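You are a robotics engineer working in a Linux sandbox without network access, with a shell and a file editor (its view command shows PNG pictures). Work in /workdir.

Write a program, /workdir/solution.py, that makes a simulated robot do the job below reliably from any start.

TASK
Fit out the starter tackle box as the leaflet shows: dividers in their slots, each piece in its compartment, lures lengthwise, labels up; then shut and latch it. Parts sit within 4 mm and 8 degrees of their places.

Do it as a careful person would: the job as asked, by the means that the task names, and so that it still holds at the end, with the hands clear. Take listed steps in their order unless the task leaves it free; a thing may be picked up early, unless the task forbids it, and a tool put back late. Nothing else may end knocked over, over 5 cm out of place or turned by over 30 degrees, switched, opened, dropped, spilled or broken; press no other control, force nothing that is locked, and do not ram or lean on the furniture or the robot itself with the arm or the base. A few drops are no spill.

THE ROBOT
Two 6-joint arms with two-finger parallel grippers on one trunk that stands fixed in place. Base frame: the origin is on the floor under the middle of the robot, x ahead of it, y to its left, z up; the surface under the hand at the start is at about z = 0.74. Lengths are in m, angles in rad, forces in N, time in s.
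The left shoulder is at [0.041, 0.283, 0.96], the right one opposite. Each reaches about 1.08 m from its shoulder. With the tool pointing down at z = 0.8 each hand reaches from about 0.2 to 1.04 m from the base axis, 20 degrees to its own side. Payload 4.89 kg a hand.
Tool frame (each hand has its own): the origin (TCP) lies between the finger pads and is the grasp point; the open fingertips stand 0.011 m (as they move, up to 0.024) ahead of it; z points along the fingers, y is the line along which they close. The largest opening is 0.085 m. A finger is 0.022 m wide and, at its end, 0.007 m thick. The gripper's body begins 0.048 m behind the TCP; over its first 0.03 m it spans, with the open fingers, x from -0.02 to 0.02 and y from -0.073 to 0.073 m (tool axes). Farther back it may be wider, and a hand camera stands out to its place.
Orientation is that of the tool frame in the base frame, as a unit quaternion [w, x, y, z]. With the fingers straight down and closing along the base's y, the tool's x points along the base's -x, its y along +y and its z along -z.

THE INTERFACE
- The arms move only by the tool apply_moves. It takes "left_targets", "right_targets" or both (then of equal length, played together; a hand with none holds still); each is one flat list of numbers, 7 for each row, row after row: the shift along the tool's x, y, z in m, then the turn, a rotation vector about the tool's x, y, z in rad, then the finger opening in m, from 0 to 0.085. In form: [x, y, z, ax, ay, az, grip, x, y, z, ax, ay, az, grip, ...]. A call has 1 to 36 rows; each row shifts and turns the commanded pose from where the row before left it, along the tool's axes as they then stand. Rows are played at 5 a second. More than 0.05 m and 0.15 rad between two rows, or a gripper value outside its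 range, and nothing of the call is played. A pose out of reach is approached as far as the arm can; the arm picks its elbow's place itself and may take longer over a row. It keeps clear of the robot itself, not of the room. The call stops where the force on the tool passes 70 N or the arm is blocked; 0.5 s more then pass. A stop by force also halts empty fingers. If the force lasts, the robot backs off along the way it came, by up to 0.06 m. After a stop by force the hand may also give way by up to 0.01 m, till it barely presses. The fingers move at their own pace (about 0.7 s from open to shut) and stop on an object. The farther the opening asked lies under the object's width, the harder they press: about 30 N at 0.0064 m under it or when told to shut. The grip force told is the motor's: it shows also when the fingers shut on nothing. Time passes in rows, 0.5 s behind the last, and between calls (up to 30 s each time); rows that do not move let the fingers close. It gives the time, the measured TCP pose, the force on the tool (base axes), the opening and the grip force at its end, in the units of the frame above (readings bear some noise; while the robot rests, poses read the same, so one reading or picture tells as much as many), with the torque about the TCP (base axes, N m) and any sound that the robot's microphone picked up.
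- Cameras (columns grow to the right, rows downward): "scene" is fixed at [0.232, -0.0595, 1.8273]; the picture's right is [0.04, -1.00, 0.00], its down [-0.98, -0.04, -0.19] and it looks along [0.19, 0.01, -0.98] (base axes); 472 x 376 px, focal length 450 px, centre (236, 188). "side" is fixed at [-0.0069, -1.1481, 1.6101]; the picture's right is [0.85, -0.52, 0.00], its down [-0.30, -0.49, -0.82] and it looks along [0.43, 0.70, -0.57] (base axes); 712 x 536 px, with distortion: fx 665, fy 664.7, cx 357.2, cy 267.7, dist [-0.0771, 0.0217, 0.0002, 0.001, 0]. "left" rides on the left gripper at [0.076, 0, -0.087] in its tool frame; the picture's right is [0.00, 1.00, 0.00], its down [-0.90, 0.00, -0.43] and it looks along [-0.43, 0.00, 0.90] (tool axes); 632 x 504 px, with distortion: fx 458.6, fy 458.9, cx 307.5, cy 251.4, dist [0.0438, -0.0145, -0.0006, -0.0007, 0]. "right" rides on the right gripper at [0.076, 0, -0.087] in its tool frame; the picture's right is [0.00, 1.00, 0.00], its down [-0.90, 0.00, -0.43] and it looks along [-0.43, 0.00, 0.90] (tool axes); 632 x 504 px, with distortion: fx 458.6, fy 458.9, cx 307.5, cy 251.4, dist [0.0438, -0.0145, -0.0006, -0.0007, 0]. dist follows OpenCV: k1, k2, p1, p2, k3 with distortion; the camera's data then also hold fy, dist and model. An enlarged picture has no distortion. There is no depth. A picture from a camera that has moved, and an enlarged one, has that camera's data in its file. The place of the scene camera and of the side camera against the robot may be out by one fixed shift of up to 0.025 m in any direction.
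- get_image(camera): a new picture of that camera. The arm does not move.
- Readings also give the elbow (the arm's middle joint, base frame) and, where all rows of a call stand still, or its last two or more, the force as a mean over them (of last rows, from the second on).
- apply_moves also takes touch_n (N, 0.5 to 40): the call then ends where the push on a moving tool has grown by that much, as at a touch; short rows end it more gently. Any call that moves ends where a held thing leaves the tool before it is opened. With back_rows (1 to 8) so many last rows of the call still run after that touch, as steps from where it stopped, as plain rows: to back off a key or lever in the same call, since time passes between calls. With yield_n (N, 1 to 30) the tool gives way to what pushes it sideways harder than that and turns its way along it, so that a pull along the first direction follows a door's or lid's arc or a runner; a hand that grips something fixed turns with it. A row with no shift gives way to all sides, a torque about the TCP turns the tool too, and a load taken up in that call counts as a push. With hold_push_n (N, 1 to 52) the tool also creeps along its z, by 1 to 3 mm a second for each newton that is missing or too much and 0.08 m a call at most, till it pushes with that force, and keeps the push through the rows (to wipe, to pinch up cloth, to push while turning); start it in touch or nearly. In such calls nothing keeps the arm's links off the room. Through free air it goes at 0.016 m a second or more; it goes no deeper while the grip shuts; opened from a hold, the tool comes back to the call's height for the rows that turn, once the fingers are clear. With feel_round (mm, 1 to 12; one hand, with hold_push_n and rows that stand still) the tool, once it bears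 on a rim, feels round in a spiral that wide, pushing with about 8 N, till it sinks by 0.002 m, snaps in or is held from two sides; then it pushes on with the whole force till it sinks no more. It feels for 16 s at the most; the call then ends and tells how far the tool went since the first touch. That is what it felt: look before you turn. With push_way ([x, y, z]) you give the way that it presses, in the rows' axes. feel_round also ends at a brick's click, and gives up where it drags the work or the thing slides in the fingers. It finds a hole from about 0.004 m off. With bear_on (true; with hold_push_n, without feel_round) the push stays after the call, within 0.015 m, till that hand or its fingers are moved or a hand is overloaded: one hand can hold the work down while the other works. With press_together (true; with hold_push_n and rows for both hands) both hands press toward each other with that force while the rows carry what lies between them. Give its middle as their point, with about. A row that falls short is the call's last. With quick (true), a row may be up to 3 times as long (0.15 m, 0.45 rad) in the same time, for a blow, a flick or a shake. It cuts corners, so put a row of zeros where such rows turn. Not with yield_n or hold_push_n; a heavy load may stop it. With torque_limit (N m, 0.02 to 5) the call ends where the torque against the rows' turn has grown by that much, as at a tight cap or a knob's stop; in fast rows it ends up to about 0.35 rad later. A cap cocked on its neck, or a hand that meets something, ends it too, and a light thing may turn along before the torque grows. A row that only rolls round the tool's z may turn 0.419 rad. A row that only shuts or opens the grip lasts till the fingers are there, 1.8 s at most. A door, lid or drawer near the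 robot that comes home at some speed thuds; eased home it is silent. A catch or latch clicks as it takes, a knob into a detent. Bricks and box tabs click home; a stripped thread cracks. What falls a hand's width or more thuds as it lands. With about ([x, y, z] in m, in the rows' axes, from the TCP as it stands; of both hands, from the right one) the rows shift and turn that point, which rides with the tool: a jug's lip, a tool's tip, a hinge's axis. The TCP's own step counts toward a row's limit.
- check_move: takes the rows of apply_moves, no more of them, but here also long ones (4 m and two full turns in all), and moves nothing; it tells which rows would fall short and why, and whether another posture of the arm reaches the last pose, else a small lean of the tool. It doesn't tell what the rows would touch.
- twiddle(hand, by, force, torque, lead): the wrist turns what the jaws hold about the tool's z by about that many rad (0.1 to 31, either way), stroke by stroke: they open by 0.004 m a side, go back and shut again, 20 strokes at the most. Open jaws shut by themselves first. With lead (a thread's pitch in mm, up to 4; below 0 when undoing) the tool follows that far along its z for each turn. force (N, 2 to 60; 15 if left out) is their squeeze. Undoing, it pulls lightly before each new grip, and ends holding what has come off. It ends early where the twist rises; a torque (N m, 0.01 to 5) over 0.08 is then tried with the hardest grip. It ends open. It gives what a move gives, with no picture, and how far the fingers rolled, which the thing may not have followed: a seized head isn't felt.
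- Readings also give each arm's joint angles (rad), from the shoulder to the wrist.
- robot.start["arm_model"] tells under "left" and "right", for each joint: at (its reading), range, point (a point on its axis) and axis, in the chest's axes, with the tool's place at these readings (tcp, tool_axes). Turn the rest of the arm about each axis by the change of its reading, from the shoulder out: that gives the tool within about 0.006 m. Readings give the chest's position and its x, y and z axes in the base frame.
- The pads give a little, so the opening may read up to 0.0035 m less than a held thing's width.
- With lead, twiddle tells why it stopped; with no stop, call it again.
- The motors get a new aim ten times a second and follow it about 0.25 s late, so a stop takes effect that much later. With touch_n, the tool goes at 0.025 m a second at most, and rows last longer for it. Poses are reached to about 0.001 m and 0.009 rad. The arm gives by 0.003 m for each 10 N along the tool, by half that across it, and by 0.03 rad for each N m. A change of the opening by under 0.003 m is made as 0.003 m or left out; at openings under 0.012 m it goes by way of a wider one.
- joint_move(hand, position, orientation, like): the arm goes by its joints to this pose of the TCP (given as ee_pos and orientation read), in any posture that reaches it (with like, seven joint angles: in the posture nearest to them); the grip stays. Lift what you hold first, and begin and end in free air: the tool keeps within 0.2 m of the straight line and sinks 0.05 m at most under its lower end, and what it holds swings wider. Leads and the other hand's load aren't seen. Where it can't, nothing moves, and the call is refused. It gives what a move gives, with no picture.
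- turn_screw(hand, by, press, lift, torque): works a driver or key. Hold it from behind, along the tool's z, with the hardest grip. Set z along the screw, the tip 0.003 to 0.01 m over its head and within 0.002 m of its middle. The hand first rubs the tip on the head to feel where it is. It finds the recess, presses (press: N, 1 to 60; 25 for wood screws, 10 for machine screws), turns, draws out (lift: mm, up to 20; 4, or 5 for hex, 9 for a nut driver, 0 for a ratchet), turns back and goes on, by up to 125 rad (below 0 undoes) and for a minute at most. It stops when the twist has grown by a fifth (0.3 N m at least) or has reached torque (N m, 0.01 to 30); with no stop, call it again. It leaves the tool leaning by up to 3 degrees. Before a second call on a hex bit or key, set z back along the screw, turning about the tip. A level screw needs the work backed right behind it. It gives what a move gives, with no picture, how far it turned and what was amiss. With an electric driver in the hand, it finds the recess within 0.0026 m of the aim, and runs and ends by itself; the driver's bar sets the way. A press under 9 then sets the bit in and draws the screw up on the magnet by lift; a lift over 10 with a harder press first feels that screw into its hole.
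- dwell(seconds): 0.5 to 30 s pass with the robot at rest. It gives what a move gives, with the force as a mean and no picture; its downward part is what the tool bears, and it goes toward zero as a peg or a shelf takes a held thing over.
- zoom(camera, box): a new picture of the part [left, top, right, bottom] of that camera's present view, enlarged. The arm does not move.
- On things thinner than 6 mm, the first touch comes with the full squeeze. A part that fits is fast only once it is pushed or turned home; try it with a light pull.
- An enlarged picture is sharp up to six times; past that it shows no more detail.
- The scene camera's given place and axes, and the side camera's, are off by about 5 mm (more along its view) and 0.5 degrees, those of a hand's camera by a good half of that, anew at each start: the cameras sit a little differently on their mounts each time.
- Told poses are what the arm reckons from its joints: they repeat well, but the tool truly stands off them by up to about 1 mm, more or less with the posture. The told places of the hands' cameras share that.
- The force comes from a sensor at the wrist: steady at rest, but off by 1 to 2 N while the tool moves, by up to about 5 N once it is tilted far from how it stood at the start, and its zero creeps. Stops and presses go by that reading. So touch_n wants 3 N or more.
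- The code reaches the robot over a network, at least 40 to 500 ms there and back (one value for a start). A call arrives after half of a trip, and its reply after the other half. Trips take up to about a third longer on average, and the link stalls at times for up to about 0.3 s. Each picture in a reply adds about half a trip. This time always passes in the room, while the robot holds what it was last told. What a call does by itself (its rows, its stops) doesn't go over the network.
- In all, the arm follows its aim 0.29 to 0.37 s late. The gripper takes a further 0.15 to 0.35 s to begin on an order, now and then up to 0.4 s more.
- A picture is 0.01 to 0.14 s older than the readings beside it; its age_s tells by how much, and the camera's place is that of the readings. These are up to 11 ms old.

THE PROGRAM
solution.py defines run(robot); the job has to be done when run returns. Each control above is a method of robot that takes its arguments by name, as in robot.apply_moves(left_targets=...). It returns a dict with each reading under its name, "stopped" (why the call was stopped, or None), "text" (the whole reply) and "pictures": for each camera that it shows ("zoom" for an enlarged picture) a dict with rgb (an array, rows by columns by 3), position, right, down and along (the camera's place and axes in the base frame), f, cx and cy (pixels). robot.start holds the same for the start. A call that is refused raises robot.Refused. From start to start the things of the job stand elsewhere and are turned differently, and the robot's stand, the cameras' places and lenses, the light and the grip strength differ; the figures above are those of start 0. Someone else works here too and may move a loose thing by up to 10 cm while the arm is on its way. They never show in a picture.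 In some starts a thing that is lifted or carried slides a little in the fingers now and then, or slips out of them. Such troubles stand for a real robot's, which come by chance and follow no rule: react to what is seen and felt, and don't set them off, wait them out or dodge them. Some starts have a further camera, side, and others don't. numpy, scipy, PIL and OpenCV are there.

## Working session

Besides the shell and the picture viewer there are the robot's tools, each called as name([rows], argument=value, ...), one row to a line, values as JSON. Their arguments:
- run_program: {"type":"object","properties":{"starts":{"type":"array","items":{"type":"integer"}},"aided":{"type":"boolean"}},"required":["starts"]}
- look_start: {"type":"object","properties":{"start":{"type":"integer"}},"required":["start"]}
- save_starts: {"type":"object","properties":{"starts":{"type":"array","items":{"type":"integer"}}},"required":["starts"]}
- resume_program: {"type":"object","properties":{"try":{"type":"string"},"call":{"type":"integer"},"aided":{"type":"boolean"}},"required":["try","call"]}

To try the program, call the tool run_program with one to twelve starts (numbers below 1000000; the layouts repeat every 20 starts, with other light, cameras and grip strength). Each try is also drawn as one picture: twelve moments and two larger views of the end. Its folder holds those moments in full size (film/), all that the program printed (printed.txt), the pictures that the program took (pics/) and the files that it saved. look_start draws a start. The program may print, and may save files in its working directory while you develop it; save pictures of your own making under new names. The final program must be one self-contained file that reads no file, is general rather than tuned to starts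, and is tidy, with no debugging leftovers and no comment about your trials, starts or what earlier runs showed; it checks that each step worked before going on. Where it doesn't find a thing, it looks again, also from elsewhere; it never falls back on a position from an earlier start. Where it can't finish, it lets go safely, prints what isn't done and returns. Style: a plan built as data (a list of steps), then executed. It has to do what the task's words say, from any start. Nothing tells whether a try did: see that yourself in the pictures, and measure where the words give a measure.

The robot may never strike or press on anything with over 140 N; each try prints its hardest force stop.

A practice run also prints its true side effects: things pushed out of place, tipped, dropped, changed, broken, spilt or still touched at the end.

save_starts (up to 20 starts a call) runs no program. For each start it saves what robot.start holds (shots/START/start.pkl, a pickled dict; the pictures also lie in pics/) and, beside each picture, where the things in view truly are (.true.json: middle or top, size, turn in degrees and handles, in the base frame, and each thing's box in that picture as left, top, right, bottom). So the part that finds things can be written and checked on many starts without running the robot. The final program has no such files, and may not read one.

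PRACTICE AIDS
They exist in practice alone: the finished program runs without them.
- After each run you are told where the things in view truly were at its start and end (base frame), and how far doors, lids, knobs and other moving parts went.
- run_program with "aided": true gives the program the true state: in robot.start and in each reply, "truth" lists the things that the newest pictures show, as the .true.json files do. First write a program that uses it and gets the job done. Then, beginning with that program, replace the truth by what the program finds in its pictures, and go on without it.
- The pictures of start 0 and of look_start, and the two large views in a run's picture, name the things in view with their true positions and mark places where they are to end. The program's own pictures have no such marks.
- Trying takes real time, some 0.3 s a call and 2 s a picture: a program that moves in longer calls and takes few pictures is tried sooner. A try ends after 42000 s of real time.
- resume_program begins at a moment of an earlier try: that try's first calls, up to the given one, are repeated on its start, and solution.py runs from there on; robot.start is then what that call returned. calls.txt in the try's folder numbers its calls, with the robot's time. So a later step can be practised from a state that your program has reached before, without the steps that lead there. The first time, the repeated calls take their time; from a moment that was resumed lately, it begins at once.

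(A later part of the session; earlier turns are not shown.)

```bash
cd /workdir && cat src/22_box.py src/24_survey.py
```

```text
# ---------------------------------------------------------------- seeing the box

def rim_edges():
    """Short pieces of the rim's edges: u, v, the normal away from the wall, and whether
    the edge is part of the box's outline."""
    half_u, half_v = BOX_HALF
    edges = []
    for u in (-0.101, -0.091, -0.081, -0.070, -0.0415, -0.0315, -0.005):
        for x, s in product((u, -u), (-1, 1)):
            edges += [(x, v + s * WALL / 2, 0, s, False) for v in (-0.0305, 0.0305)]
            edges.append((x, s * (half_v - WALL), 0, -s, False))
            if s < 0 or abs(x) < 0.04:
                edges.append((x, s * half_v, 0, s, True))
    for v, shift, s in product(CHANNELS.values(), (-0.020, -0.010, 0, 0.010, 0.020), (-1, 1)):
        edges += [(s * (half_u - WALL), v + shift, -s, 0, False), (s * half_u, v + shift, s, 0, True)]
    edges = np.array(edges, float)
    level = np.zeros(len(edges))
    return np.c_[edges[:, :2], level + RIM], np.c_[edges[:, 2:4], level], edges[:, 4] > 0


RIM_POINTS, RIM_NORMALS, RIM_OUTER = rim_edges()


def trace_rim(picture, box, search=0.012, scales=(1.0,)):
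    """Finds the rim's edges near where `box` puts them: (edge numbers, pixels, weights)."""
    step = 0.0002
    offsets = np.arange(-search - 0.012, search + 0.012, step)
    tangents = np.cross(RIM_NORMALS, [0, 0, 1])
    points = (RIM_POINTS[:, None, None] + offsets[:, None, None] * RIM_NORMALS[:, None, None]
              + np.linspace(-0.004, 0.004, 11)[:, None] * tangents[:, None, None])
    colours, free = picture.sample(box.world(points))
    slopes = ndimage.gaussian_filter1d(colours.mean(2), 1.5, axis=1, order=1) * 5
    outline = 1.5 * (slopes[..., 0] - slopes[..., 1]) + 0.5 * slopes[..., 1]
    response = np.where(RIM_OUTER[:, None], outline, -slopes[..., 1])
    facing = ((box.local(picture.position) - RIM_POINTS) * RIM_NORMALS).sum(1) > -0.003
    visible = ndimage.minimum_filter1d(free.all(2), 9, axis=1) & ~(RIM_OUTER & facing)[:, None]
    response = np.where(visible, response, 0)
    soft = ndimage.gaussian_filter1d(np.clip(response, -0.1, 0.25), 1.5, axis=1)

    lever = (np.cross([0, 0, 1], RIM_POINTS) * RIM_NORMALS).sum(1)
    radial = (RIM_POINTS * RIM_NORMALS).sum(1)
    shifts = np.arange(-search, search, step)
    number = np.arange(len(lever))
    best = (-np.inf, None)
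    for yaw, scale in product(np.arange(-0.07, 0.071, 0.005), scales):
        expected = yaw * lever + (scale - 1) * radial
        total = 0
        for axis in (0, 1):
            tried = expected + shifts[:, None] * RIM_NORMALS[:, axis]
            index = np.clip(np.round((tried - offsets[0]) / step).astype(int), 0, len(offsets) - 1)
            scores = soft[number, index] @ abs(RIM_NORMALS[:, axis])
            expected = expected + shifts[scores.argmax()] * RIM_NORMALS[:, axis]
            total += scores.max()
        if total > best[0]:
            best = total, expected

    found, places, weights = [], [], []
    for k, centre in enumerate(np.round((best[1] - offsets[0]) / step).astype(int)):
        if 6 <= centre < len(offsets) - 6 and visible[k, centre - 6:centre + 7].all():
            index = centre - 5 + response[k, centre - 5:centre + 6].argmax()
            if abs(index - centre) < 5 and response[k, index] > 0.06:
                offset = offsets[index] + step * peak_offset(response[k], index)
                found.append(k)
                places.append(RIM_POINTS[k] + offset * RIM_NORMALS[k])
                weights.append(min(1.0, response[k, index] / 0.25))
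    pixels = picture.project(box.world(np.reshape(places, (-1, 3))))
    return np.array(found, int), pixels, np.array(weights)


def rim_errors(picture, trace, box):
    found, pixels, _ = trace
    seen = box.local(picture.slide(picture.position + picture.rays(pixels), TABLE + RIM))
    return ((seen - RIM_POINTS[found]) * RIM_NORMALS[found]).sum(1)


def fit_box(picture, box, search=0.012):
    """The box's pose from a picture that shows enough of its rim, else None."""
    for reach in (search, 0.003):
        trace = trace_rim(picture, box, reach)
        if len(trace[0]) < 20:
            return None
        fit = least_squares(lambda p: rim_errors(picture, trace, box.shifted(*p)) * trace[2] / 3e-4,
                            np.zeros(3), loss="cauchy", x_scale=[1e-3, 1e-3, 1e-2])
        box = box.shifted(*fit.x)
    good = trace[0][abs(rim_errors(picture, trace, box)) < 0.0006]
    across, along = (abs(RIM_NORMALS[good, :2]) > 0).sum(0)
    return box if across >= 5 and along >= 16 and len(good) > 0.6 * len(trace[0]) else None


def calibrate(pictures, box):
    """One camera's correction and the box's pose, from views of the box all round.
    Also gives the share of the edges that agree with them."""
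    fix = np.zeros(6)
    spread = np.r_[0.004, 0.004, 0.006, [0.007] * 3]
    for search, scales in ((0.016, np.arange(0.94, 1.061, 0.005)), (0.006, (0.99, 0.995, 1, 1.005, 1.01)),
                           (0.003, (1.0,))):
        traces = [trace_rim(picture, box, search, scales) for picture in pictures]
        views = [(p, trace) for p, trace in zip(pictures, traces) if len(trace[0]) >= 20]
        if len(views) < 3:
            return fix, box, 0.0

        def errors(values):
            for picture in pictures:
                picture.correct(values[:6])
            return np.concatenate([rim_errors(picture, trace, box.shifted(*values[6:]))
                                   for picture, trace in views])

        weights = np.concatenate([trace[2] for _, trace in views]) / 4e-4
        values = np.r_[fix, 0, 0, 0]
        for loss in ("soft_l1", "cauchy"):
            values = least_squares(lambda p: np.r_[errors(p) * weights, p[:6] / spread], values,
                                   loss=loss, x_scale=np.r_[spread, 0.004, 0.004, 0.02]).x
        agreeing = np.mean(abs(errors(values)) < 0.0007)
        fix, box = values[:6], box.shifted(*values[6:])
    return fix, box, agreeing


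# ---------------------------------------------------------------- finding things from afar

class Chart:
    """Several pictures laid together as a plan of the table."""

    def __init__(self, pictures, centre=(0.65, -0.05), half=(0.50, 0.75), step=0.003):
        self.pictures, self.step = pictures, step
        self.points = Frame(*centre, 0).world(grid(*half, step, 0))
        self.wanted = np.ones(self.points.shape[:2], bool)
        self.levels = {}

    def layer(self, colours, height):
        """How much of the colours shows at a height, and how well each place is seen."""
        if height not in self.levels:
            self.levels[height] = [p.tones(self.points + [0, 0, height]) for p in self.pictures]
        views = self.levels[height]
        count = sum(free.astype(np.float32) for _, free in views)
        total = sum(likeness(tones, *np.atleast_1d(colours)) * free for tones, free in views)
        return total / np.maximum(count, 1), np.minimum(count, 1)

    def match(self, model, yaws=(0.0,)):
        """The best place for a model, and its score. The model is a list of
        (colour, height, points, weight); unseen points count for nothing."""
        layers = [self.layer(colour, height) for colour, height, _, _ in model]
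        best = (None, -np.inf)
        for yaw in yaws:
            score = 0
            for (share, _), (_, _, points, weight) in zip(layers, model):
                cells = np.round(points @ spin(yaw)[:2, :2].T / self.step).astype(int)
                reach = abs(cells).max()
                kernel = np.zeros((2 * reach + 1,) * 2, np.float32)
                np.add.at(kernel, tuple((cells + reach).T), weight / len(cells))
                score = score + cv2.filter2D(share, -1, kernel, borderType=cv2.BORDER_CONSTANT)
            score = np.where(self.wanted, score, -1)
            index = np.unravel_index(score.argmax(), score.shape)
            if score[index] > best[1]:
                best = Frame(*self.points[index][:2], yaw), float(score[index])
        return best

    def rule_out(self, frame, half):
        self.wanted &= ~Frame(*frame.xy, frame.yaw).covers(self.points, half)


def patch(half_u, half_v, centre=(0.0, 0.0)):
    return grid(half_u, half_v, 0.001, 0)[..., :2].reshape(-1, 2) + centre


def oval_band(half_u, half_v, inner, outer):
    """Points between two ovals, `inner` and `outer` wider than the given one."""
    points = patch(half_u + outer, half_v + outer)
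    inside = [np.hypot(*(points / (np.array([half_u, half_v]) + max(more, 1e-4 - half_v))).T) <= 1
              for more in (inner, outer)]
    return points[inside[1] & ~inside[0]]


def frame_band(half, inner, outer):
    points = patch(*(half + outer))
    return points[(abs(points) > half + inner).any(1)]


def find_table(chart):
    """The middle of the table top, and half its size."""
    wood, seen = chart.layer("wood", 0.0)
    x, y = chart.points[:, 0, 0], chart.points[0, :, 1]
    middle = abs(y) < 0.45
    near = x[np.argmax(wood[:, middle].sum(1) > 0.4 * np.maximum(seen[:, middle].sum(1), 20))]
    front = (x > near) & (x < near + 0.3)
    across = y[wood[front].mean(0) > 0.3]
    centre, half = np.array([[near + TABLE_DEPTH / 2, (across.max() + across.min()) / 2],
                             [TABLE_DEPTH / 2, np.ptp(across) / 2]])
    return Frame(*centre, 0), half


def find_leaflet(chart):
    model = [(colour, z, patch(0.008, 0.014, (x, y)), 1 / len(LEAFLET_MARKS))
             for colour, x, y, z in LEAFLET_MARKS]
    return chart.match(model, np.arange(-0.8, 0.8, 0.02))


def find_box(chart, yaws=np.arange(-np.pi, np.pi, 0.05)):
    model = [("olive", RIM, patch(*BOX_HALF), 0.7), ("olive", RIM, frame_band(BOX_HALF, 0.004, 0.03), -0.7),
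             ("orange", 0.02, patch(0.025, 0.012, (0, -0.113)), 0.3)]
    return chart.match(model, yaws)


def find_wooden(chart, half):
    """The rack or the bar, whose wood is redder than the table's."""
    model = [("rack", 0.015, patch(*half), 1.0), ("rack", 0.015, frame_band(half, 0.005, 0.02), -1.0),
             ("wood", 0.015, patch(*half), -1.0)]
    return chart.match(model, np.arange(-np.pi, 0, 0.04))


def find_part(chart, part):
    if part is DIVIDER:
        return chart.match([(part.colours, 0.015, patch(0.008, 0.008), 1.0)])
    half = np.array([part.length, part.width]) * ((0.42, 0.36) if part.kind == "lure" else 0.5)
    model = [(part.colours, 0.015, oval_band(*half, -1, -0.001), 1.0),
             (part.colours, 0.015, oval_band(*half, 0.006, 0.016), -1.5)]
    return chart.match(model, np.arange(0, np.pi, 0.15) if part.kind == "lure" else (0.0,))
```

```bash
cd /workdir && cat src/26_close.py
```

```text
# ---------------------------------------------------------------- fitting a part closely

# The least rating, and the least share of its colour, by which a part is recognised.
LEAST_FIT = {"tin": (0.3, 0.2), "lure": (0.45, 0.4), "ball": (0.25, 0.3), "divider": (0.4, 0.65)}
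# A search in all six ways that a pose can be off.
LOOSE = np.array([0.006] * 3 + [0.2] * 3)


def circle(radius, count=24):
    return radius * unit(np.arange(count) * 2 * np.pi / count)


def surface(part):
    """Points on a part's outside (a lure's without its hooks and lip), in its own frame."""
    half = np.array([part.length, part.width, part.height]) / 2
    if part.kind == "divider":
        points = np.array(list(product((-1, 1), repeat=3))) * half
    elif part.kind == "tin":
        points = np.array([[x, y, z] for x, y in circle(half[0]) for z in (-half[2], half[2])])
    elif part.kind == "ball":
        points = half * [[x, y, np.sin(up)] for up in np.linspace(-1.5, 1.5, 21) for x, y in circle(np.cos(up))]
    else:
        places, radii = np.array(LURE_BODIES[part.length]) / 1000
        points = np.array([[x, y + LURE_AXIS, z * half[2] / radii.max()]
                           for x, radius in zip(places, radii) for y, z in circle(radius, 16)])
    return points + [0, 0, half[2]]


def silhouette(picture, points, count=56):
    """Evenly spread points of a convex body's outline, and the outward directions there."""
    pixels = picture.project(points).astype(np.float32)
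    corners = cv2.convexHull(pixels, returnPoints=False).ravel()
    corners = np.r_[corners, corners[0]]
    run = np.r_[0, np.cumsum(np.linalg.norm(np.diff(pixels[corners], axis=0), axis=1))]
    spots = (np.arange(count) + 0.5) * run[-1] / count
    outline = np.stack([np.interp(spots, run, points[corners, axis]) for axis in range(3)], -1)
    sides = np.diff(points[corners], axis=0)[np.clip(np.searchsorted(run, spots) - 1, 0, len(run) - 2)]
    outward = np.cross(sides, outline - picture.position)
    return outline, outward / (np.linalg.norm(outward, axis=1, keepdims=True) + 1e-12)


def displaced(points, centre, changes):
    """The points under each of several shifts and turns about the centre."""
    spun = np.einsum("nij,...j->n...i", turn(changes[:, 3:]), points - centre)
    return centre + spun + changes[:, :3].reshape(-1, *[1] * (points.ndim - 1), 3)


def changed(part, frame, change):
    return frame_about(part, centre_of(part, frame) + change[:3], turn(change[3:]) @ frame.axes)


def seen_mean(values, free, least=0.6):
    """The mean over what is in view, lowered if that is less than the share `least`."""
    return (values * free).sum(-1) / np.maximum(free.sum(-1), least * free.shape[-1])


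def colour_step(picture, part, inner, outer):
    """How clearly the part's colour ends between pairs of points (1 is clear), and
    whether both are in view."""
    tint, light, free = picture.tints(np.stack([inner, outer]))
    off = np.min([np.linalg.norm(tint - TINTS[colour], axis=-1) for colour in part.colours], axis=0)
    step = (off[1] - off[0]) / (off[1] + off[0] + 0.15) + part.relief * (light[0] - light[1])
    return step / (0.4 + part.relief / 2), free.all(0)


def rate_outline(picture, part, frame, changes, reach):
    """For each change of the pose, from -1 to 1: does the part's colour end at its outline?"""
    outline, outward = silhouette(picture, frame.world(surface(part)))
    inner, outer = (displaced(outline + out * outward, centre_of(part, frame), changes)
                    for out in (-min(reach, 0.4 * part.width), reach))
    step, free = colour_step(picture, part, inner, outer)
    return seen_mean(np.clip(step, -1, 1), free)


def rate_label(picture, part, frame, changes, _):
    """For each change of the pose, from -1 to 1: does the label's ring show?"""
    probes = frame.world([np.c_[circle(part.ring + more, 40), np.full(40, part.height)]
                          for more in (0, -0.0011, 0.0011)])
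    _, light, free = picture.tints(displaced(probes, centre_of(part, frame), changes))
    light = -light if "yellow" in part.colours else light
    return seen_mean(np.clip((light[:, 0] - light[:, 1:].max(1)) / 0.25, -0.3, 1), free.all(1))


def rate_border(picture, part, frame, changes, reach):
    """For each change of the pose, from -1 to 1: does the lid's white border show?"""
    corners = np.array([[-1, 1], [-1, -1], [1, -1], [1, 1]]) * (BOX_HALF - 0.002)
    corners = frame.world(np.c_[corners, np.full(4, 0.75 * part.height)])
    sides = np.repeat(np.diff(corners, axis=0), 16, axis=0)
    border = np.repeat(corners[:3], 16, axis=0) + sides * np.tile(np.linspace(0.03, 0.97, 16), 3)[:, None]
    across = np.cross(sides, border - picture.position)
    across *= (0.003 + reach) / np.linalg.norm(across, axis=1, keepdims=True)
    probes = border + np.array([0, -1, 1])[:, None, None] * across
    tint, light, free = picture.tints(displaced(probes, centre_of(part, frame), changes))
    white = light - np.linalg.norm(tint, axis=-1)
    rating = np.clip((white[:, 0] - np.maximum(white[:, 1:].max(1), -0.9)) / 0.25, -0.3, 1)
    return seen_mean(rating, free.all(1), 0.25)


def fit_part(pictures, part, frame, spread, rate=rate_outline):
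    """The pose near `frame` that fits the pictures best, and its rating. `spread` bounds
    the search: shifts along and turns about the base's axes."""
    chance, spread = np.random.default_rng(0), np.array(spread, float)
    for count in (2500, 600, 400, 300, 200, 200):
        changes = chance.uniform(-1, 1, (count, 6)) * spread
        changes[0] = 0
        reach = np.clip(0.4 * spread[0], 0.0008, 0.003)
        ratings = np.mean([rate(picture, part, frame, changes, reach) for picture in pictures], axis=0)
        best = changes[np.argsort(-ratings)[:1 if count > 200 else 4]].mean(0)
        frame = changed(part, frame, best)
        spread /= 2.2
    return frame, ratings.max()


def polish(pictures, part, frame, spread):
    """Brings a part's outline onto the nearest edges of its colour, by least squares."""
    spread = np.array(spread, float)
    for reach in (0.003, 0.002, 0.0012, 0.0012):
        offsets, slopes, wanted = np.linspace(-reach, reach, 31), [], []
        for picture in pictures:
            outline, outward = silhouette(picture, frame.world(surface(part)), 100)
            probes = outline + offsets[:, None, None] * outward
            step, free = colour_step(picture, part, probes - 0.0006 * outward, probes + 0.0006 * outward)
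            peak = np.maximum(step - 0.6 * step.max(0), 0) + 1e-9
            weight = np.clip(2 * step.max(0) - 0.5, 0, 1) * free.all(0) / 4e-4
            slopes.append(np.c_[outward, np.cross(outline - centre_of(part, frame), outward)] * weight[:, None])
            wanted.append(offsets @ peak / peak.sum(0) * weight)
        slopes, wanted = np.concatenate(slopes) * spread, np.concatenate(wanted)
        fit = least_squares(lambda share: np.r_[slopes @ share - wanted, share], np.zeros(6), loss="cauchy")
        frame = changed(part, frame, fit.x * spread)
    return frame


def rating_of(pictures, part, frame):
    return np.mean([rate_outline(picture, part, frame, np.zeros((1, 6)), 0.001) for picture in pictures])


def reversed_lure(frame):
    """The pose of a lure whose body lies on the same line with its head the other way."""
    return frame.shifted(0, 2 * LURE_AXIS, np.pi)


def colour_share(picture, part, frame):
    """How much of what shows of the part has its colour."""
    centre = centre_of(part, frame)
    outline, _ = silhouette(picture, frame.world(surface(part)))
    tones, free = picture.tones(np.concatenate([centre + (outline - centre) * k for k in (0.5, 0.7)]))
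    return seen_mean(likeness(tones, *part.colours), free)


def fit_upright(pictures, part, frame, reach):
    """Fits a part that stands or lies the right way up: its pose and the rating."""
    spread = [reach, reach, 0, 0, 0, {"lure": 25 * reach, "divider": 12 * reach}.get(part.kind, 0)]
    starts = [frame, reversed_lure(frame)] if part.kind == "lure" else [frame]
    rate = rate_label if part.kind == "tin" else rate_outline
    return max((fit_part(pictures, part, start, spread, rate) for start in starts), key=lambda fit: fit[1])



def shaded(part):
    """How a piece looks on the box's dark floor, where orange dividers tint what is white."""
    return part._replace(colours=("cream",) if part.colours == ("white",) else part.colours, relief=0.8)


def recognise(pictures, part, frame, reach):
    """The pose of a part that is the right way up within reach of `frame`, else None."""
    frame, rating = fit_upright(pictures, part, frame, reach)
    share = np.mean([colour_share(picture, part, frame) for picture in pictures])
    least_rating, least_share = LEAST_FIT[part.kind]
    return frame if rating > least_rating and share > least_share else None


def carve(pictures, part, place):
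    """The biggest lump of space round a place that has the part's colour from all sides."""
    points = np.stack([place.world(grid(0.09, 0.09, 0.002, z - place.level)) for z in np.arange(0, 0.08, 0.002)])
    views = [picture.tones(points) for picture in pictures]
    against = sum((1 - likeness(tones, *part.colours)) * free for tones, free in views)
    lumps, _ = ndimage.label((against < 0.5) & (sum(free * 1 for _, free in views) > 1))
    return points[lumps == 1 + np.bincount(lumps.ravel(), minlength=2)[1:].argmax()]


def fit_divider(pictures, lump):
    """A divider's pose however it lies, from the lump that shows it; else None."""
    centre, axes = lump.mean(0), np.linalg.eigh(np.cov(lump.T))[1][:, [2, 0, 1]]
    axes *= np.linalg.det(axes)
    fits = []
    for roll in ALL_ROUND[:6]:
        frame = frame_about(DIVIDER, centre, axes @ turn([roll, 0, 0]))
        frame, _ = fit_part(pictures, DIVIDER, frame, LOOSE * 2)
        frame = polish(pictures, DIVIDER, polish(pictures, DIVIDER, frame, LOOSE), LOOSE)
        fits.append((rating_of(pictures, DIVIDER, frame), frame))
    rating, frame = max(fits, key=lambda fit: fit[0])
    if rating < 0.5:
        return None
    axes = frame.axes * ([1, 1, 1] if frame.axes[2, 2] > 0 else [-1, 1, -1])
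    return frame_about(DIVIDER, centre_of(DIVIDER, frame), axes if axes[2, 1] > 0 else axes * [-1, -1, 1])


def slot_error(picture, place):
    """How far beside its slot a divider shows."""
    points = grid(0.022, 0.014, 0.0005, DIVIDER.height / 2).swapaxes(0, 1)
    tones, free = picture.tones(place.world(points))
    lines = seen_mean(likeness(tones, *DIVIDER.colours), free, 0.25) > 0.4
    return abs(points[lines, 0, 1].mean()) if lines.any() else np.inf


def lid_frame(box, angle):
    centre = box.world(lid_point(angle, 0, HINGE[0]))
    return frame_about(LID, centre, box.axes @ turn([-angle, 0, 0]))


def lid_rating(picture, box, angle):
    """How well the lid shows at about that angle."""
    spread = [0.004, 0.004, 0.004, 0.04, 0.04, 0.04]
    return fit_part([picture], LID, lid_frame(box, angle), spread, rate_border)[1]


def fit_shut_box(picture, box, reach):
    """The shut box's pose from its lid, else None."""
    lid, rating = fit_part([picture], LID, lid_frame(box, 0.0), [reach, reach, 0, 0, 0, 4 * reach], rate_border)
    return Frame(*lid.xy, lid.yaw) if rating > 0.6 else None


def shows(picture, colour, points):
    """The share of the points that have the colour."""
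    tones, free = picture.tones(points)
    return seen_mean(likeness(tones, colour), free)


def is_latched(picture, box):
    hook, flap = (box.world(grid(0.02, 0.001, 0.001, z).reshape(-1, 3) + [0, v, 0])
                  for v, z in ((-0.091, 0.047), (-0.119, 0.018)))
    return shows(picture, "orange", hook) > 0.5 > shows(picture, "orange", flap)
```

```bash
cd /workdir && cat src/30_motion.py src/35_poses.py
```

```text
# ---------------------------------------------------------------- motion

NO_LOAD = np.zeros((0, 4))


class Arms:
    """Moves the hands through tool poses and keeps track of where they were told to be."""

    def __init__(self, robot):
        self.robot, self.reading = robot, robot.start
        self.aim = {hand: self.measured(hand) for hand in HANDS}
        self.grip = {hand: min(0.085, self.gap(hand)) for hand in HANDS}
        self.load = dict.fromkeys(HANDS, NO_LOAD)

    def measured(self, hand):
        w, x, y, z = self.reading[hand + "_orientation"]
        axes = Rotation.from_quat([x, y, z, w]).as_matrix()
        return unwound(hand, pose_of(self.reading[hand + "_ee_pos"], axes))

    def gap(self, hand):
        return max(0.0, self.reading[hand + "_finger_gap"])

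    def holds(self, hand):
        return self.gap(hand) > 0.0012 and self.reading[hand + "_finger_force"] > 6

    def force(self, hand):
        return np.array(self.reading[hand + "_wrist_force"])

    def shape(self, hand, poses, opening=None):
        """Room to the arm's limits, and the balls of the links and of the hand with its load."""
        room, _, links = arm_shape(hand, poses)
        opening = max(self.gap(hand), self.grip[hand]) if opening is None else opening
        return room, links, placed(np.r_[hand_shape(opening), self.load[hand]], poses)

    def clearance(self, hand, poses, blocks, opening=None, partner=None):
        """Least distance, for each pose, to the blocks and to the other arm (at `partner`,
        if given); negative where the pose is out of reach."""
        poses = np.atleast_2d(poses)
        other = other_hand(hand)
        room, links, tool = self.shape(hand, poses, opening)
        balls = np.concatenate([links, tool], 1)
        partner = self.aim[other] if partner is None else partner
        others = np.concatenate(self.shape(other, partner[None])[1:], 1)[0]
        gaps = [gap_to_block(balls, block) for block in blocks]
        gaps.append(gap_between(balls[:, balls[0, :, 3] > 0.006], others[others[:, 3] > 0.006]))
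        gaps.append(gap_between(tool[:, :7], links[:, :14]) - 0.01)
        gaps.append(tool[..., 0].min(1) - 0.19)
        return np.where(room > 0, np.min(gaps, axis=0), room - 0.1)

    def play(self, paths, grips=None, rest=0, **options):
        """Plays the hands' poses, a row each, then `rest` still rows. A grip is one opening
        or one for each pose. Tells why it stopped, if it did."""
        count = max(len(path) for path in paths.values()) + rest
        rows = {}
        for hand, path in paths.items():
            track = np.array([self.aim[hand], *path, *[path[-1]] * (count - len(path))])
            axes = tool_axes(track)
            shifts = np.einsum("nji,nj->ni", axes[:-1], np.diff(track[:, :3], axis=0))
            turns = Rotation.from_matrix(axes[:-1].transpose(0, 2, 1) @ axes[1:]).as_rotvec()
            openings = np.atleast_1d((grips or {}).get(hand, self.grip[hand]))
            self.grip[hand] = float(openings[-1])
            rows[hand] = np.c_[shifts, turns, np.pad(openings, (0, count - len(openings)), "edge")]
        for first in range(0, count, 36):
            targets = {hand + "_targets": rows[hand][first:first + 36].ravel().tolist()
                       for hand in rows}
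            self.reading = self.robot.apply_moves(**targets, **options)
            if self.reading["stopped"]:
                break
        for hand, path in paths.items():
            self.settle(hand, path[-1])
        return self.reading["stopped"]

    def settle(self, hand, goal):
        """After a stop, or short of the goal, the aim is where the tool has got to."""
        here = self.measured(hand)
        here[5] = goal[5] + wrap(here[5] - goal[5]) if abs(wrap(here[5] - goal[5])) < 1 else here[5]
        pressing = np.linalg.norm(self.force(hand)) > 4 and not self.reading["stopped"]
        self.aim[hand] = np.array(goal)
        if self.reading["stopped"] or np.linalg.norm((here - goal)[:3]) > (0.015 if pressing else 0.003):
            self.aim[hand][:3] = here[:3]
        if np.linalg.norm((here - goal)[3:]) > (0.1 if pressing else 0.02):
            self.aim[hand][3:] = here[3:]

    def line(self, hand, *goals, step=0.048, swing=0.145, grip=None, rest=0, **options):
        """Straight through the goals. Tells why it stopped, if it did."""
        path = between([self.aim[hand], *goals], step, swing)
        return self.play({hand: path}, None if grip is None else {hand: grip}, rest, **options)

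    def set_grip(self, hand, opening):
        self.line(hand, self.aim[hand], grip=float(np.clip(opening, 0, 0.085)))

    def rise(self, hand, height, **options):
        return self.line(hand, moved(self.aim[hand], [0, 0, height]), **options)

    def feel_in(self, hand):
        """Presses down and feels round until what the hand holds sinks in."""
        still = [0, 0, 0, 0, 0, 0, self.grip[hand]]
        self.reading = self.robot.apply_moves(**{hand + "_targets": still * 2}, hold_push_n=8, feel_round=3,
                                              push_way=(-tool_axes(self.aim[hand])[2]).tolist())
        self.aim[hand][:3] = self.measured(hand)[:3]

    def route(self, hand, goal, blocks, opening=None, partner=None):
        """The shortest of some simple ways to the goal that keeps clear of everything."""
        start, goal = self.aim[hand], unwound(hand, goal)
        ends = self.clearance(hand, np.array([start, goal]), blocks, opening, partner)
        if ends[1] < 0:
            return None

        def at(tool, z):
            return np.r_[tool[:2], max(z, tool[2]), tool[3:]]

        def upright(tool):
            return np.r_[tool[:3], 0, 0, tool[5]]

        ways = [[start, goal]]
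        for z in (0.88, 0.93, 0.98, 1.04, 1.10, 1.16):
            a, b = at(start, z), at(goal, z)
            ways += [[start, a, b, goal], [start, a, goal], [start, b, goal]]
            for x, y in product((0.42, 0.58), (-0.1, -0.3)):
                hub = np.r_[x, y * mirror(hand)[1], z, 0, 0]
                ways += [[start, a, np.r_[hub, (a[5] + b[5]) / 2], b, goal],
                         [start, a, np.r_[hub, a[5]], np.r_[hub, b[5]], b, goal]]
            a, b = backed(start, 0.06), backed(goal, 0.06)
            ways.append([start, a, at(upright(a), z), at(upright(b), z), b, goal])
        ways.sort(key=lambda way: len(between(way)))
        for wanted in (0.03, 0.012, 0.005):
            for way in ways:
                track = between(way, 0.02, 0.1)
                near = np.linalg.norm((track[:, None] - [start, goal]) * [1, 1, 1, 0.1, 0.1, 0.1],
                                      axis=2)
                need = np.minimum(wanted, (ends - 0.002 + 0.15 * near).min(1))
                if (self.clearance(hand, track, blocks, opening, partner) >= need).all():
                    return way
        return None

    def travel(self, hand, goal, blocks, grip=None, rest=1):
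        opening = max(self.gap(hand), grip or 0)
        way = self.route(hand, goal, blocks, opening)
        if way is None:
            raise Trouble(f"no clear way for the {hand} hand")
        stopped = self.line(hand, *way[1:], grip=grip, rest=rest)
        if stopped or np.linalg.norm((self.aim[hand] - way[-1])[:3]) > 0.02:
            raise Trouble(f"the {hand} hand did not get there: {stopped}")


def other_hand(hand):
    return HANDS[hand == "left"]


# ---------------------------------------------------------------- where the hands go

Fork = namedtuple("Fork", "hand side flip low high")
Grasp = namedtuple("Grasp", "name hand turn lean fork lid", defaults=[None, LID_OPEN])

HOVER = 0.07
MEETING = np.array([0.52, 0.0, 1.06])
LEANS = (0, 0.15, -0.15, 0.35, -0.35)
PARK = {hand: pose(np.array([0.40, -0.47, 1.10]) * mirror(hand), 0) for hand in HANDS}
# Views of the table: x, y for the left hand, y for the right hand, and lean.
SURVEY = ((0.44, 0.36, -0.40, 0.33), (0.60, 0.36, -0.40, 0.15),
          (0.62, 0.24, -0.30, -0.2), (0.60, 0.12, -0.17, 0.15), (0.44, 0.12, -0.17, 0.33))
SURVEY_HEIGHT = 1.20
# How far the wrist may lean toward the latch and toward the hinge while it guides the lid.
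FORK_LEANS = ((-0.78, 0.3), (-0.78, 0.0), (-0.65, 0.0), (-0.65, -0.15), (-0.5, -0.15),
              (-0.4, -0.3), (-0.2, 0.0), (0.0, 0.0))


def tip_height(part, lean=0.0):
    """How far over a part's foot the fingertips hold it. The fingers do not fit
    into a compartment beside a tin, so tins are held by their top."""
    return {"divider": 0.020, "tin": part.height - 0.006, "ball": part.height / 2 - 0.005,
            "lure": max(0.003, 0.002 + 0.011 * abs(lean)), "plate": -0.003, "wheel": part.height / 2 - 0.005}[part.kind]


def open_width(part):
    return part.width + {"divider": 0.016, "lure": 0.022, "plate": 0.012}.get(part.kind, 0.016)


def release_width(part):
    """Tins drop straightest from fingers that open wide; beside a lure there is no room."""
    return part.width + {"tin": 0.025, "ball": 0.007, "lure": 0.0022}.get(part.kind, 0.012)


def as_it_lies(part, frame):
    """A part that has fallen over is picked like an upright one of another shape. Gives
    that part and its frame, or the two that were given."""
    x, y, z = frame.axes.T
    if part is DIVIDER and y[2] > 0.5:
        kind, axes = "plate", np.c_[z, x, y]
    elif part.kind == "tin" and z[2] < -0.7:
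        kind, axes = "tin", np.c_[-x, y, -z]
    elif part.kind == "tin" and z[2] < 0.7:
        kind, axes = "wheel", np.c_[y, z, x]
    else:
        return part, frame
    length, width, height = abs(axes.T @ frame.axes) @ [part.length, part.width, part.height]
    fallen = part._replace(kind=kind, length=length, width=width, height=height)
    return fallen, frame_about(fallen, centre_of(part, frame), axes)


def grasp_turns(part):
    return ALL_ROUND if part.kind in ("tin", "ball") else (0, np.pi)


def grasp_pose(part, frame, turn_by, lean):
    """The tool pose that holds a part, turned against it by `turn_by` and leaning along its x."""
    axes = frame.axes @ tool_axes(pose([0, 0, 0], turn_by, lean * unit(turn_by)))
    return backed(pose_of(frame.world([part.hold, 0, tip_height(part, lean)]), axes), finger_tip(part.width))


def place_turns(part, turn_by, lean):
    """The turns against its place with which a part can be put there. Beside a lure the
    fingers must not lean toward the ribs."""
    if part.kind == "lure":
        toward_head = lean * np.cos(turn_by)
        return [turn_by] if (toward_head * part.hold >= 0 if part.hold else abs(lean) < 0.17) else []
    return {"tin": ALL_ROUND, "ball": (-np.pi / 2, np.pi / 2), "divider": (0, np.pi)}[part.kind]


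def drop_height(part, lean):
    """How far over the box's floor the fingers have to let a part go."""
    return RIM + 0.0015 + 0.011 * abs(lean) - FLOOR - tip_height(part) if part.kind == "tin" else 0.0


def load_shape(part, frame, tool):
    """Balls in the tool frame that cover a held part."""
    radius = {"tin": 0.012, "plate": 0.005}.get(part.kind, part.height / 2)
    reach = np.maximum(np.array([part.length, part.width]) / 2 - 0.7 * radius, 0)
    points = np.array([[x, y, part.height / 2] for x in np.linspace(-1, 1, 7) * reach[0]
                       for y in np.unique(np.linspace(-1, 1, 3) * reach[1])])
    return np.c_[(frame.world(points) - tool[:3]) @ tool_axes(tool), np.full(len(points), radius)]


def carried(tool, start, end):
    """The tool pose that takes what the tool holds from one frame to another."""
    return pose_of(end.world(start.local(tool[:3])), end.axes @ start.axes.T @ tool_axes(tool))


def stacked(tool, *rises):
    return np.array([moved(tool, [0, 0, rise]) for rise in rises])


def meeting_frames(part, taker):
    """Poses in mid-air in which a part's top is turned toward the hand that takes it over."""
    side = -mirror(taker)[1] * np.pi / 2
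    for tilt, way, yaw in product((0.6, 0.8, 1.0, 1.5), (0, 0.4, -0.4), ALL_ROUND):
        axes = tool_axes(pose([0, 0, 0], yaw, tilt * unit(side + way))) * [-1, 1, -1]
        yield frame_about(part, MEETING, axes)


def fingertip_pose(point, yaw, lean):
    """The pose in which the lowest edge of the shut fingers is at a point's height."""
    return backed(pose(point + [0, 0, 0.011 * abs(lean)], yaw, lean * unit(yaw)), finger_tip(0))


def footprint(name):
    return np.array([PARTS[name].length, PARTS[name].width]) / 2


def part_block(name, frame):
    half = footprint(name)
    return upright_block(name, frame, [*-half, 0], [*half, PARTS[name].height])


def fork_track(box, fork, angles):
    """Poses and openings that keep a tab of the lid loosely between the fingers."""
    poses, openings = [], []
    for angle in angles:
        lean = np.clip(angle - np.pi / 2, fork.low, fork.high)
        slant = min(abs(angle - np.pi / 2 - lean), 1.0)
        openings.append(max(0.016, 0.014 * np.tan(slant) + 0.003 / np.cos(slant) + 0.004))
        tab = lid_point(angle, fork.side * TAB_U, TAB_LENGTH - 0.005 / np.cos(slant) - 0.004 * np.sin(slant))
        tool = pose(box.world(tab), box.yaw + fork.flip * np.pi, lean * unit(box.yaw + np.pi / 2))
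        poses.append(backed(tool, finger_tip(openings[-1]) - 0.007))
    poses = np.array(poses)
    poses[:, 5] = unwound(fork.hand, poses[0])[5]
    return poses, np.array(openings)


def flap_track(box, hand, u, quarter):
    """Poses in which the shut fingers roll the latch's flap from open to upright."""
    angles = np.radians(np.arange(10, 91, 5))
    cos, sin = np.cos(angles), np.sin(angles)
    outmost = np.maximum(0.032 * cos + 0.0015 * sin, 0.029 * cos + 0.0075 * sin)
    heights = np.minimum(LATCH_HINGE[1] + 0.032 * sin - 0.0135, 0.034) + finger_tip(0)
    poses = np.array([pose(box.world([u, LATCH_HINGE[0] - out - 0.0125, z]), box.yaw + quarter * np.pi / 2)
                      for out, z in zip(outmost, heights)])
    poses[:, 5] = unwound(hand, poses[0])[5]
    return poses


def backing_pose(box, hand, flip):
    """The open fingers stand behind the box's back wall."""
    point = box.world([0, BOX_HALF[1] + 0.012, 0.022 + finger_tip(0.07)])
    return unwound(hand, pose(point, box.yaw + np.pi / 2 + flip * np.pi))
```

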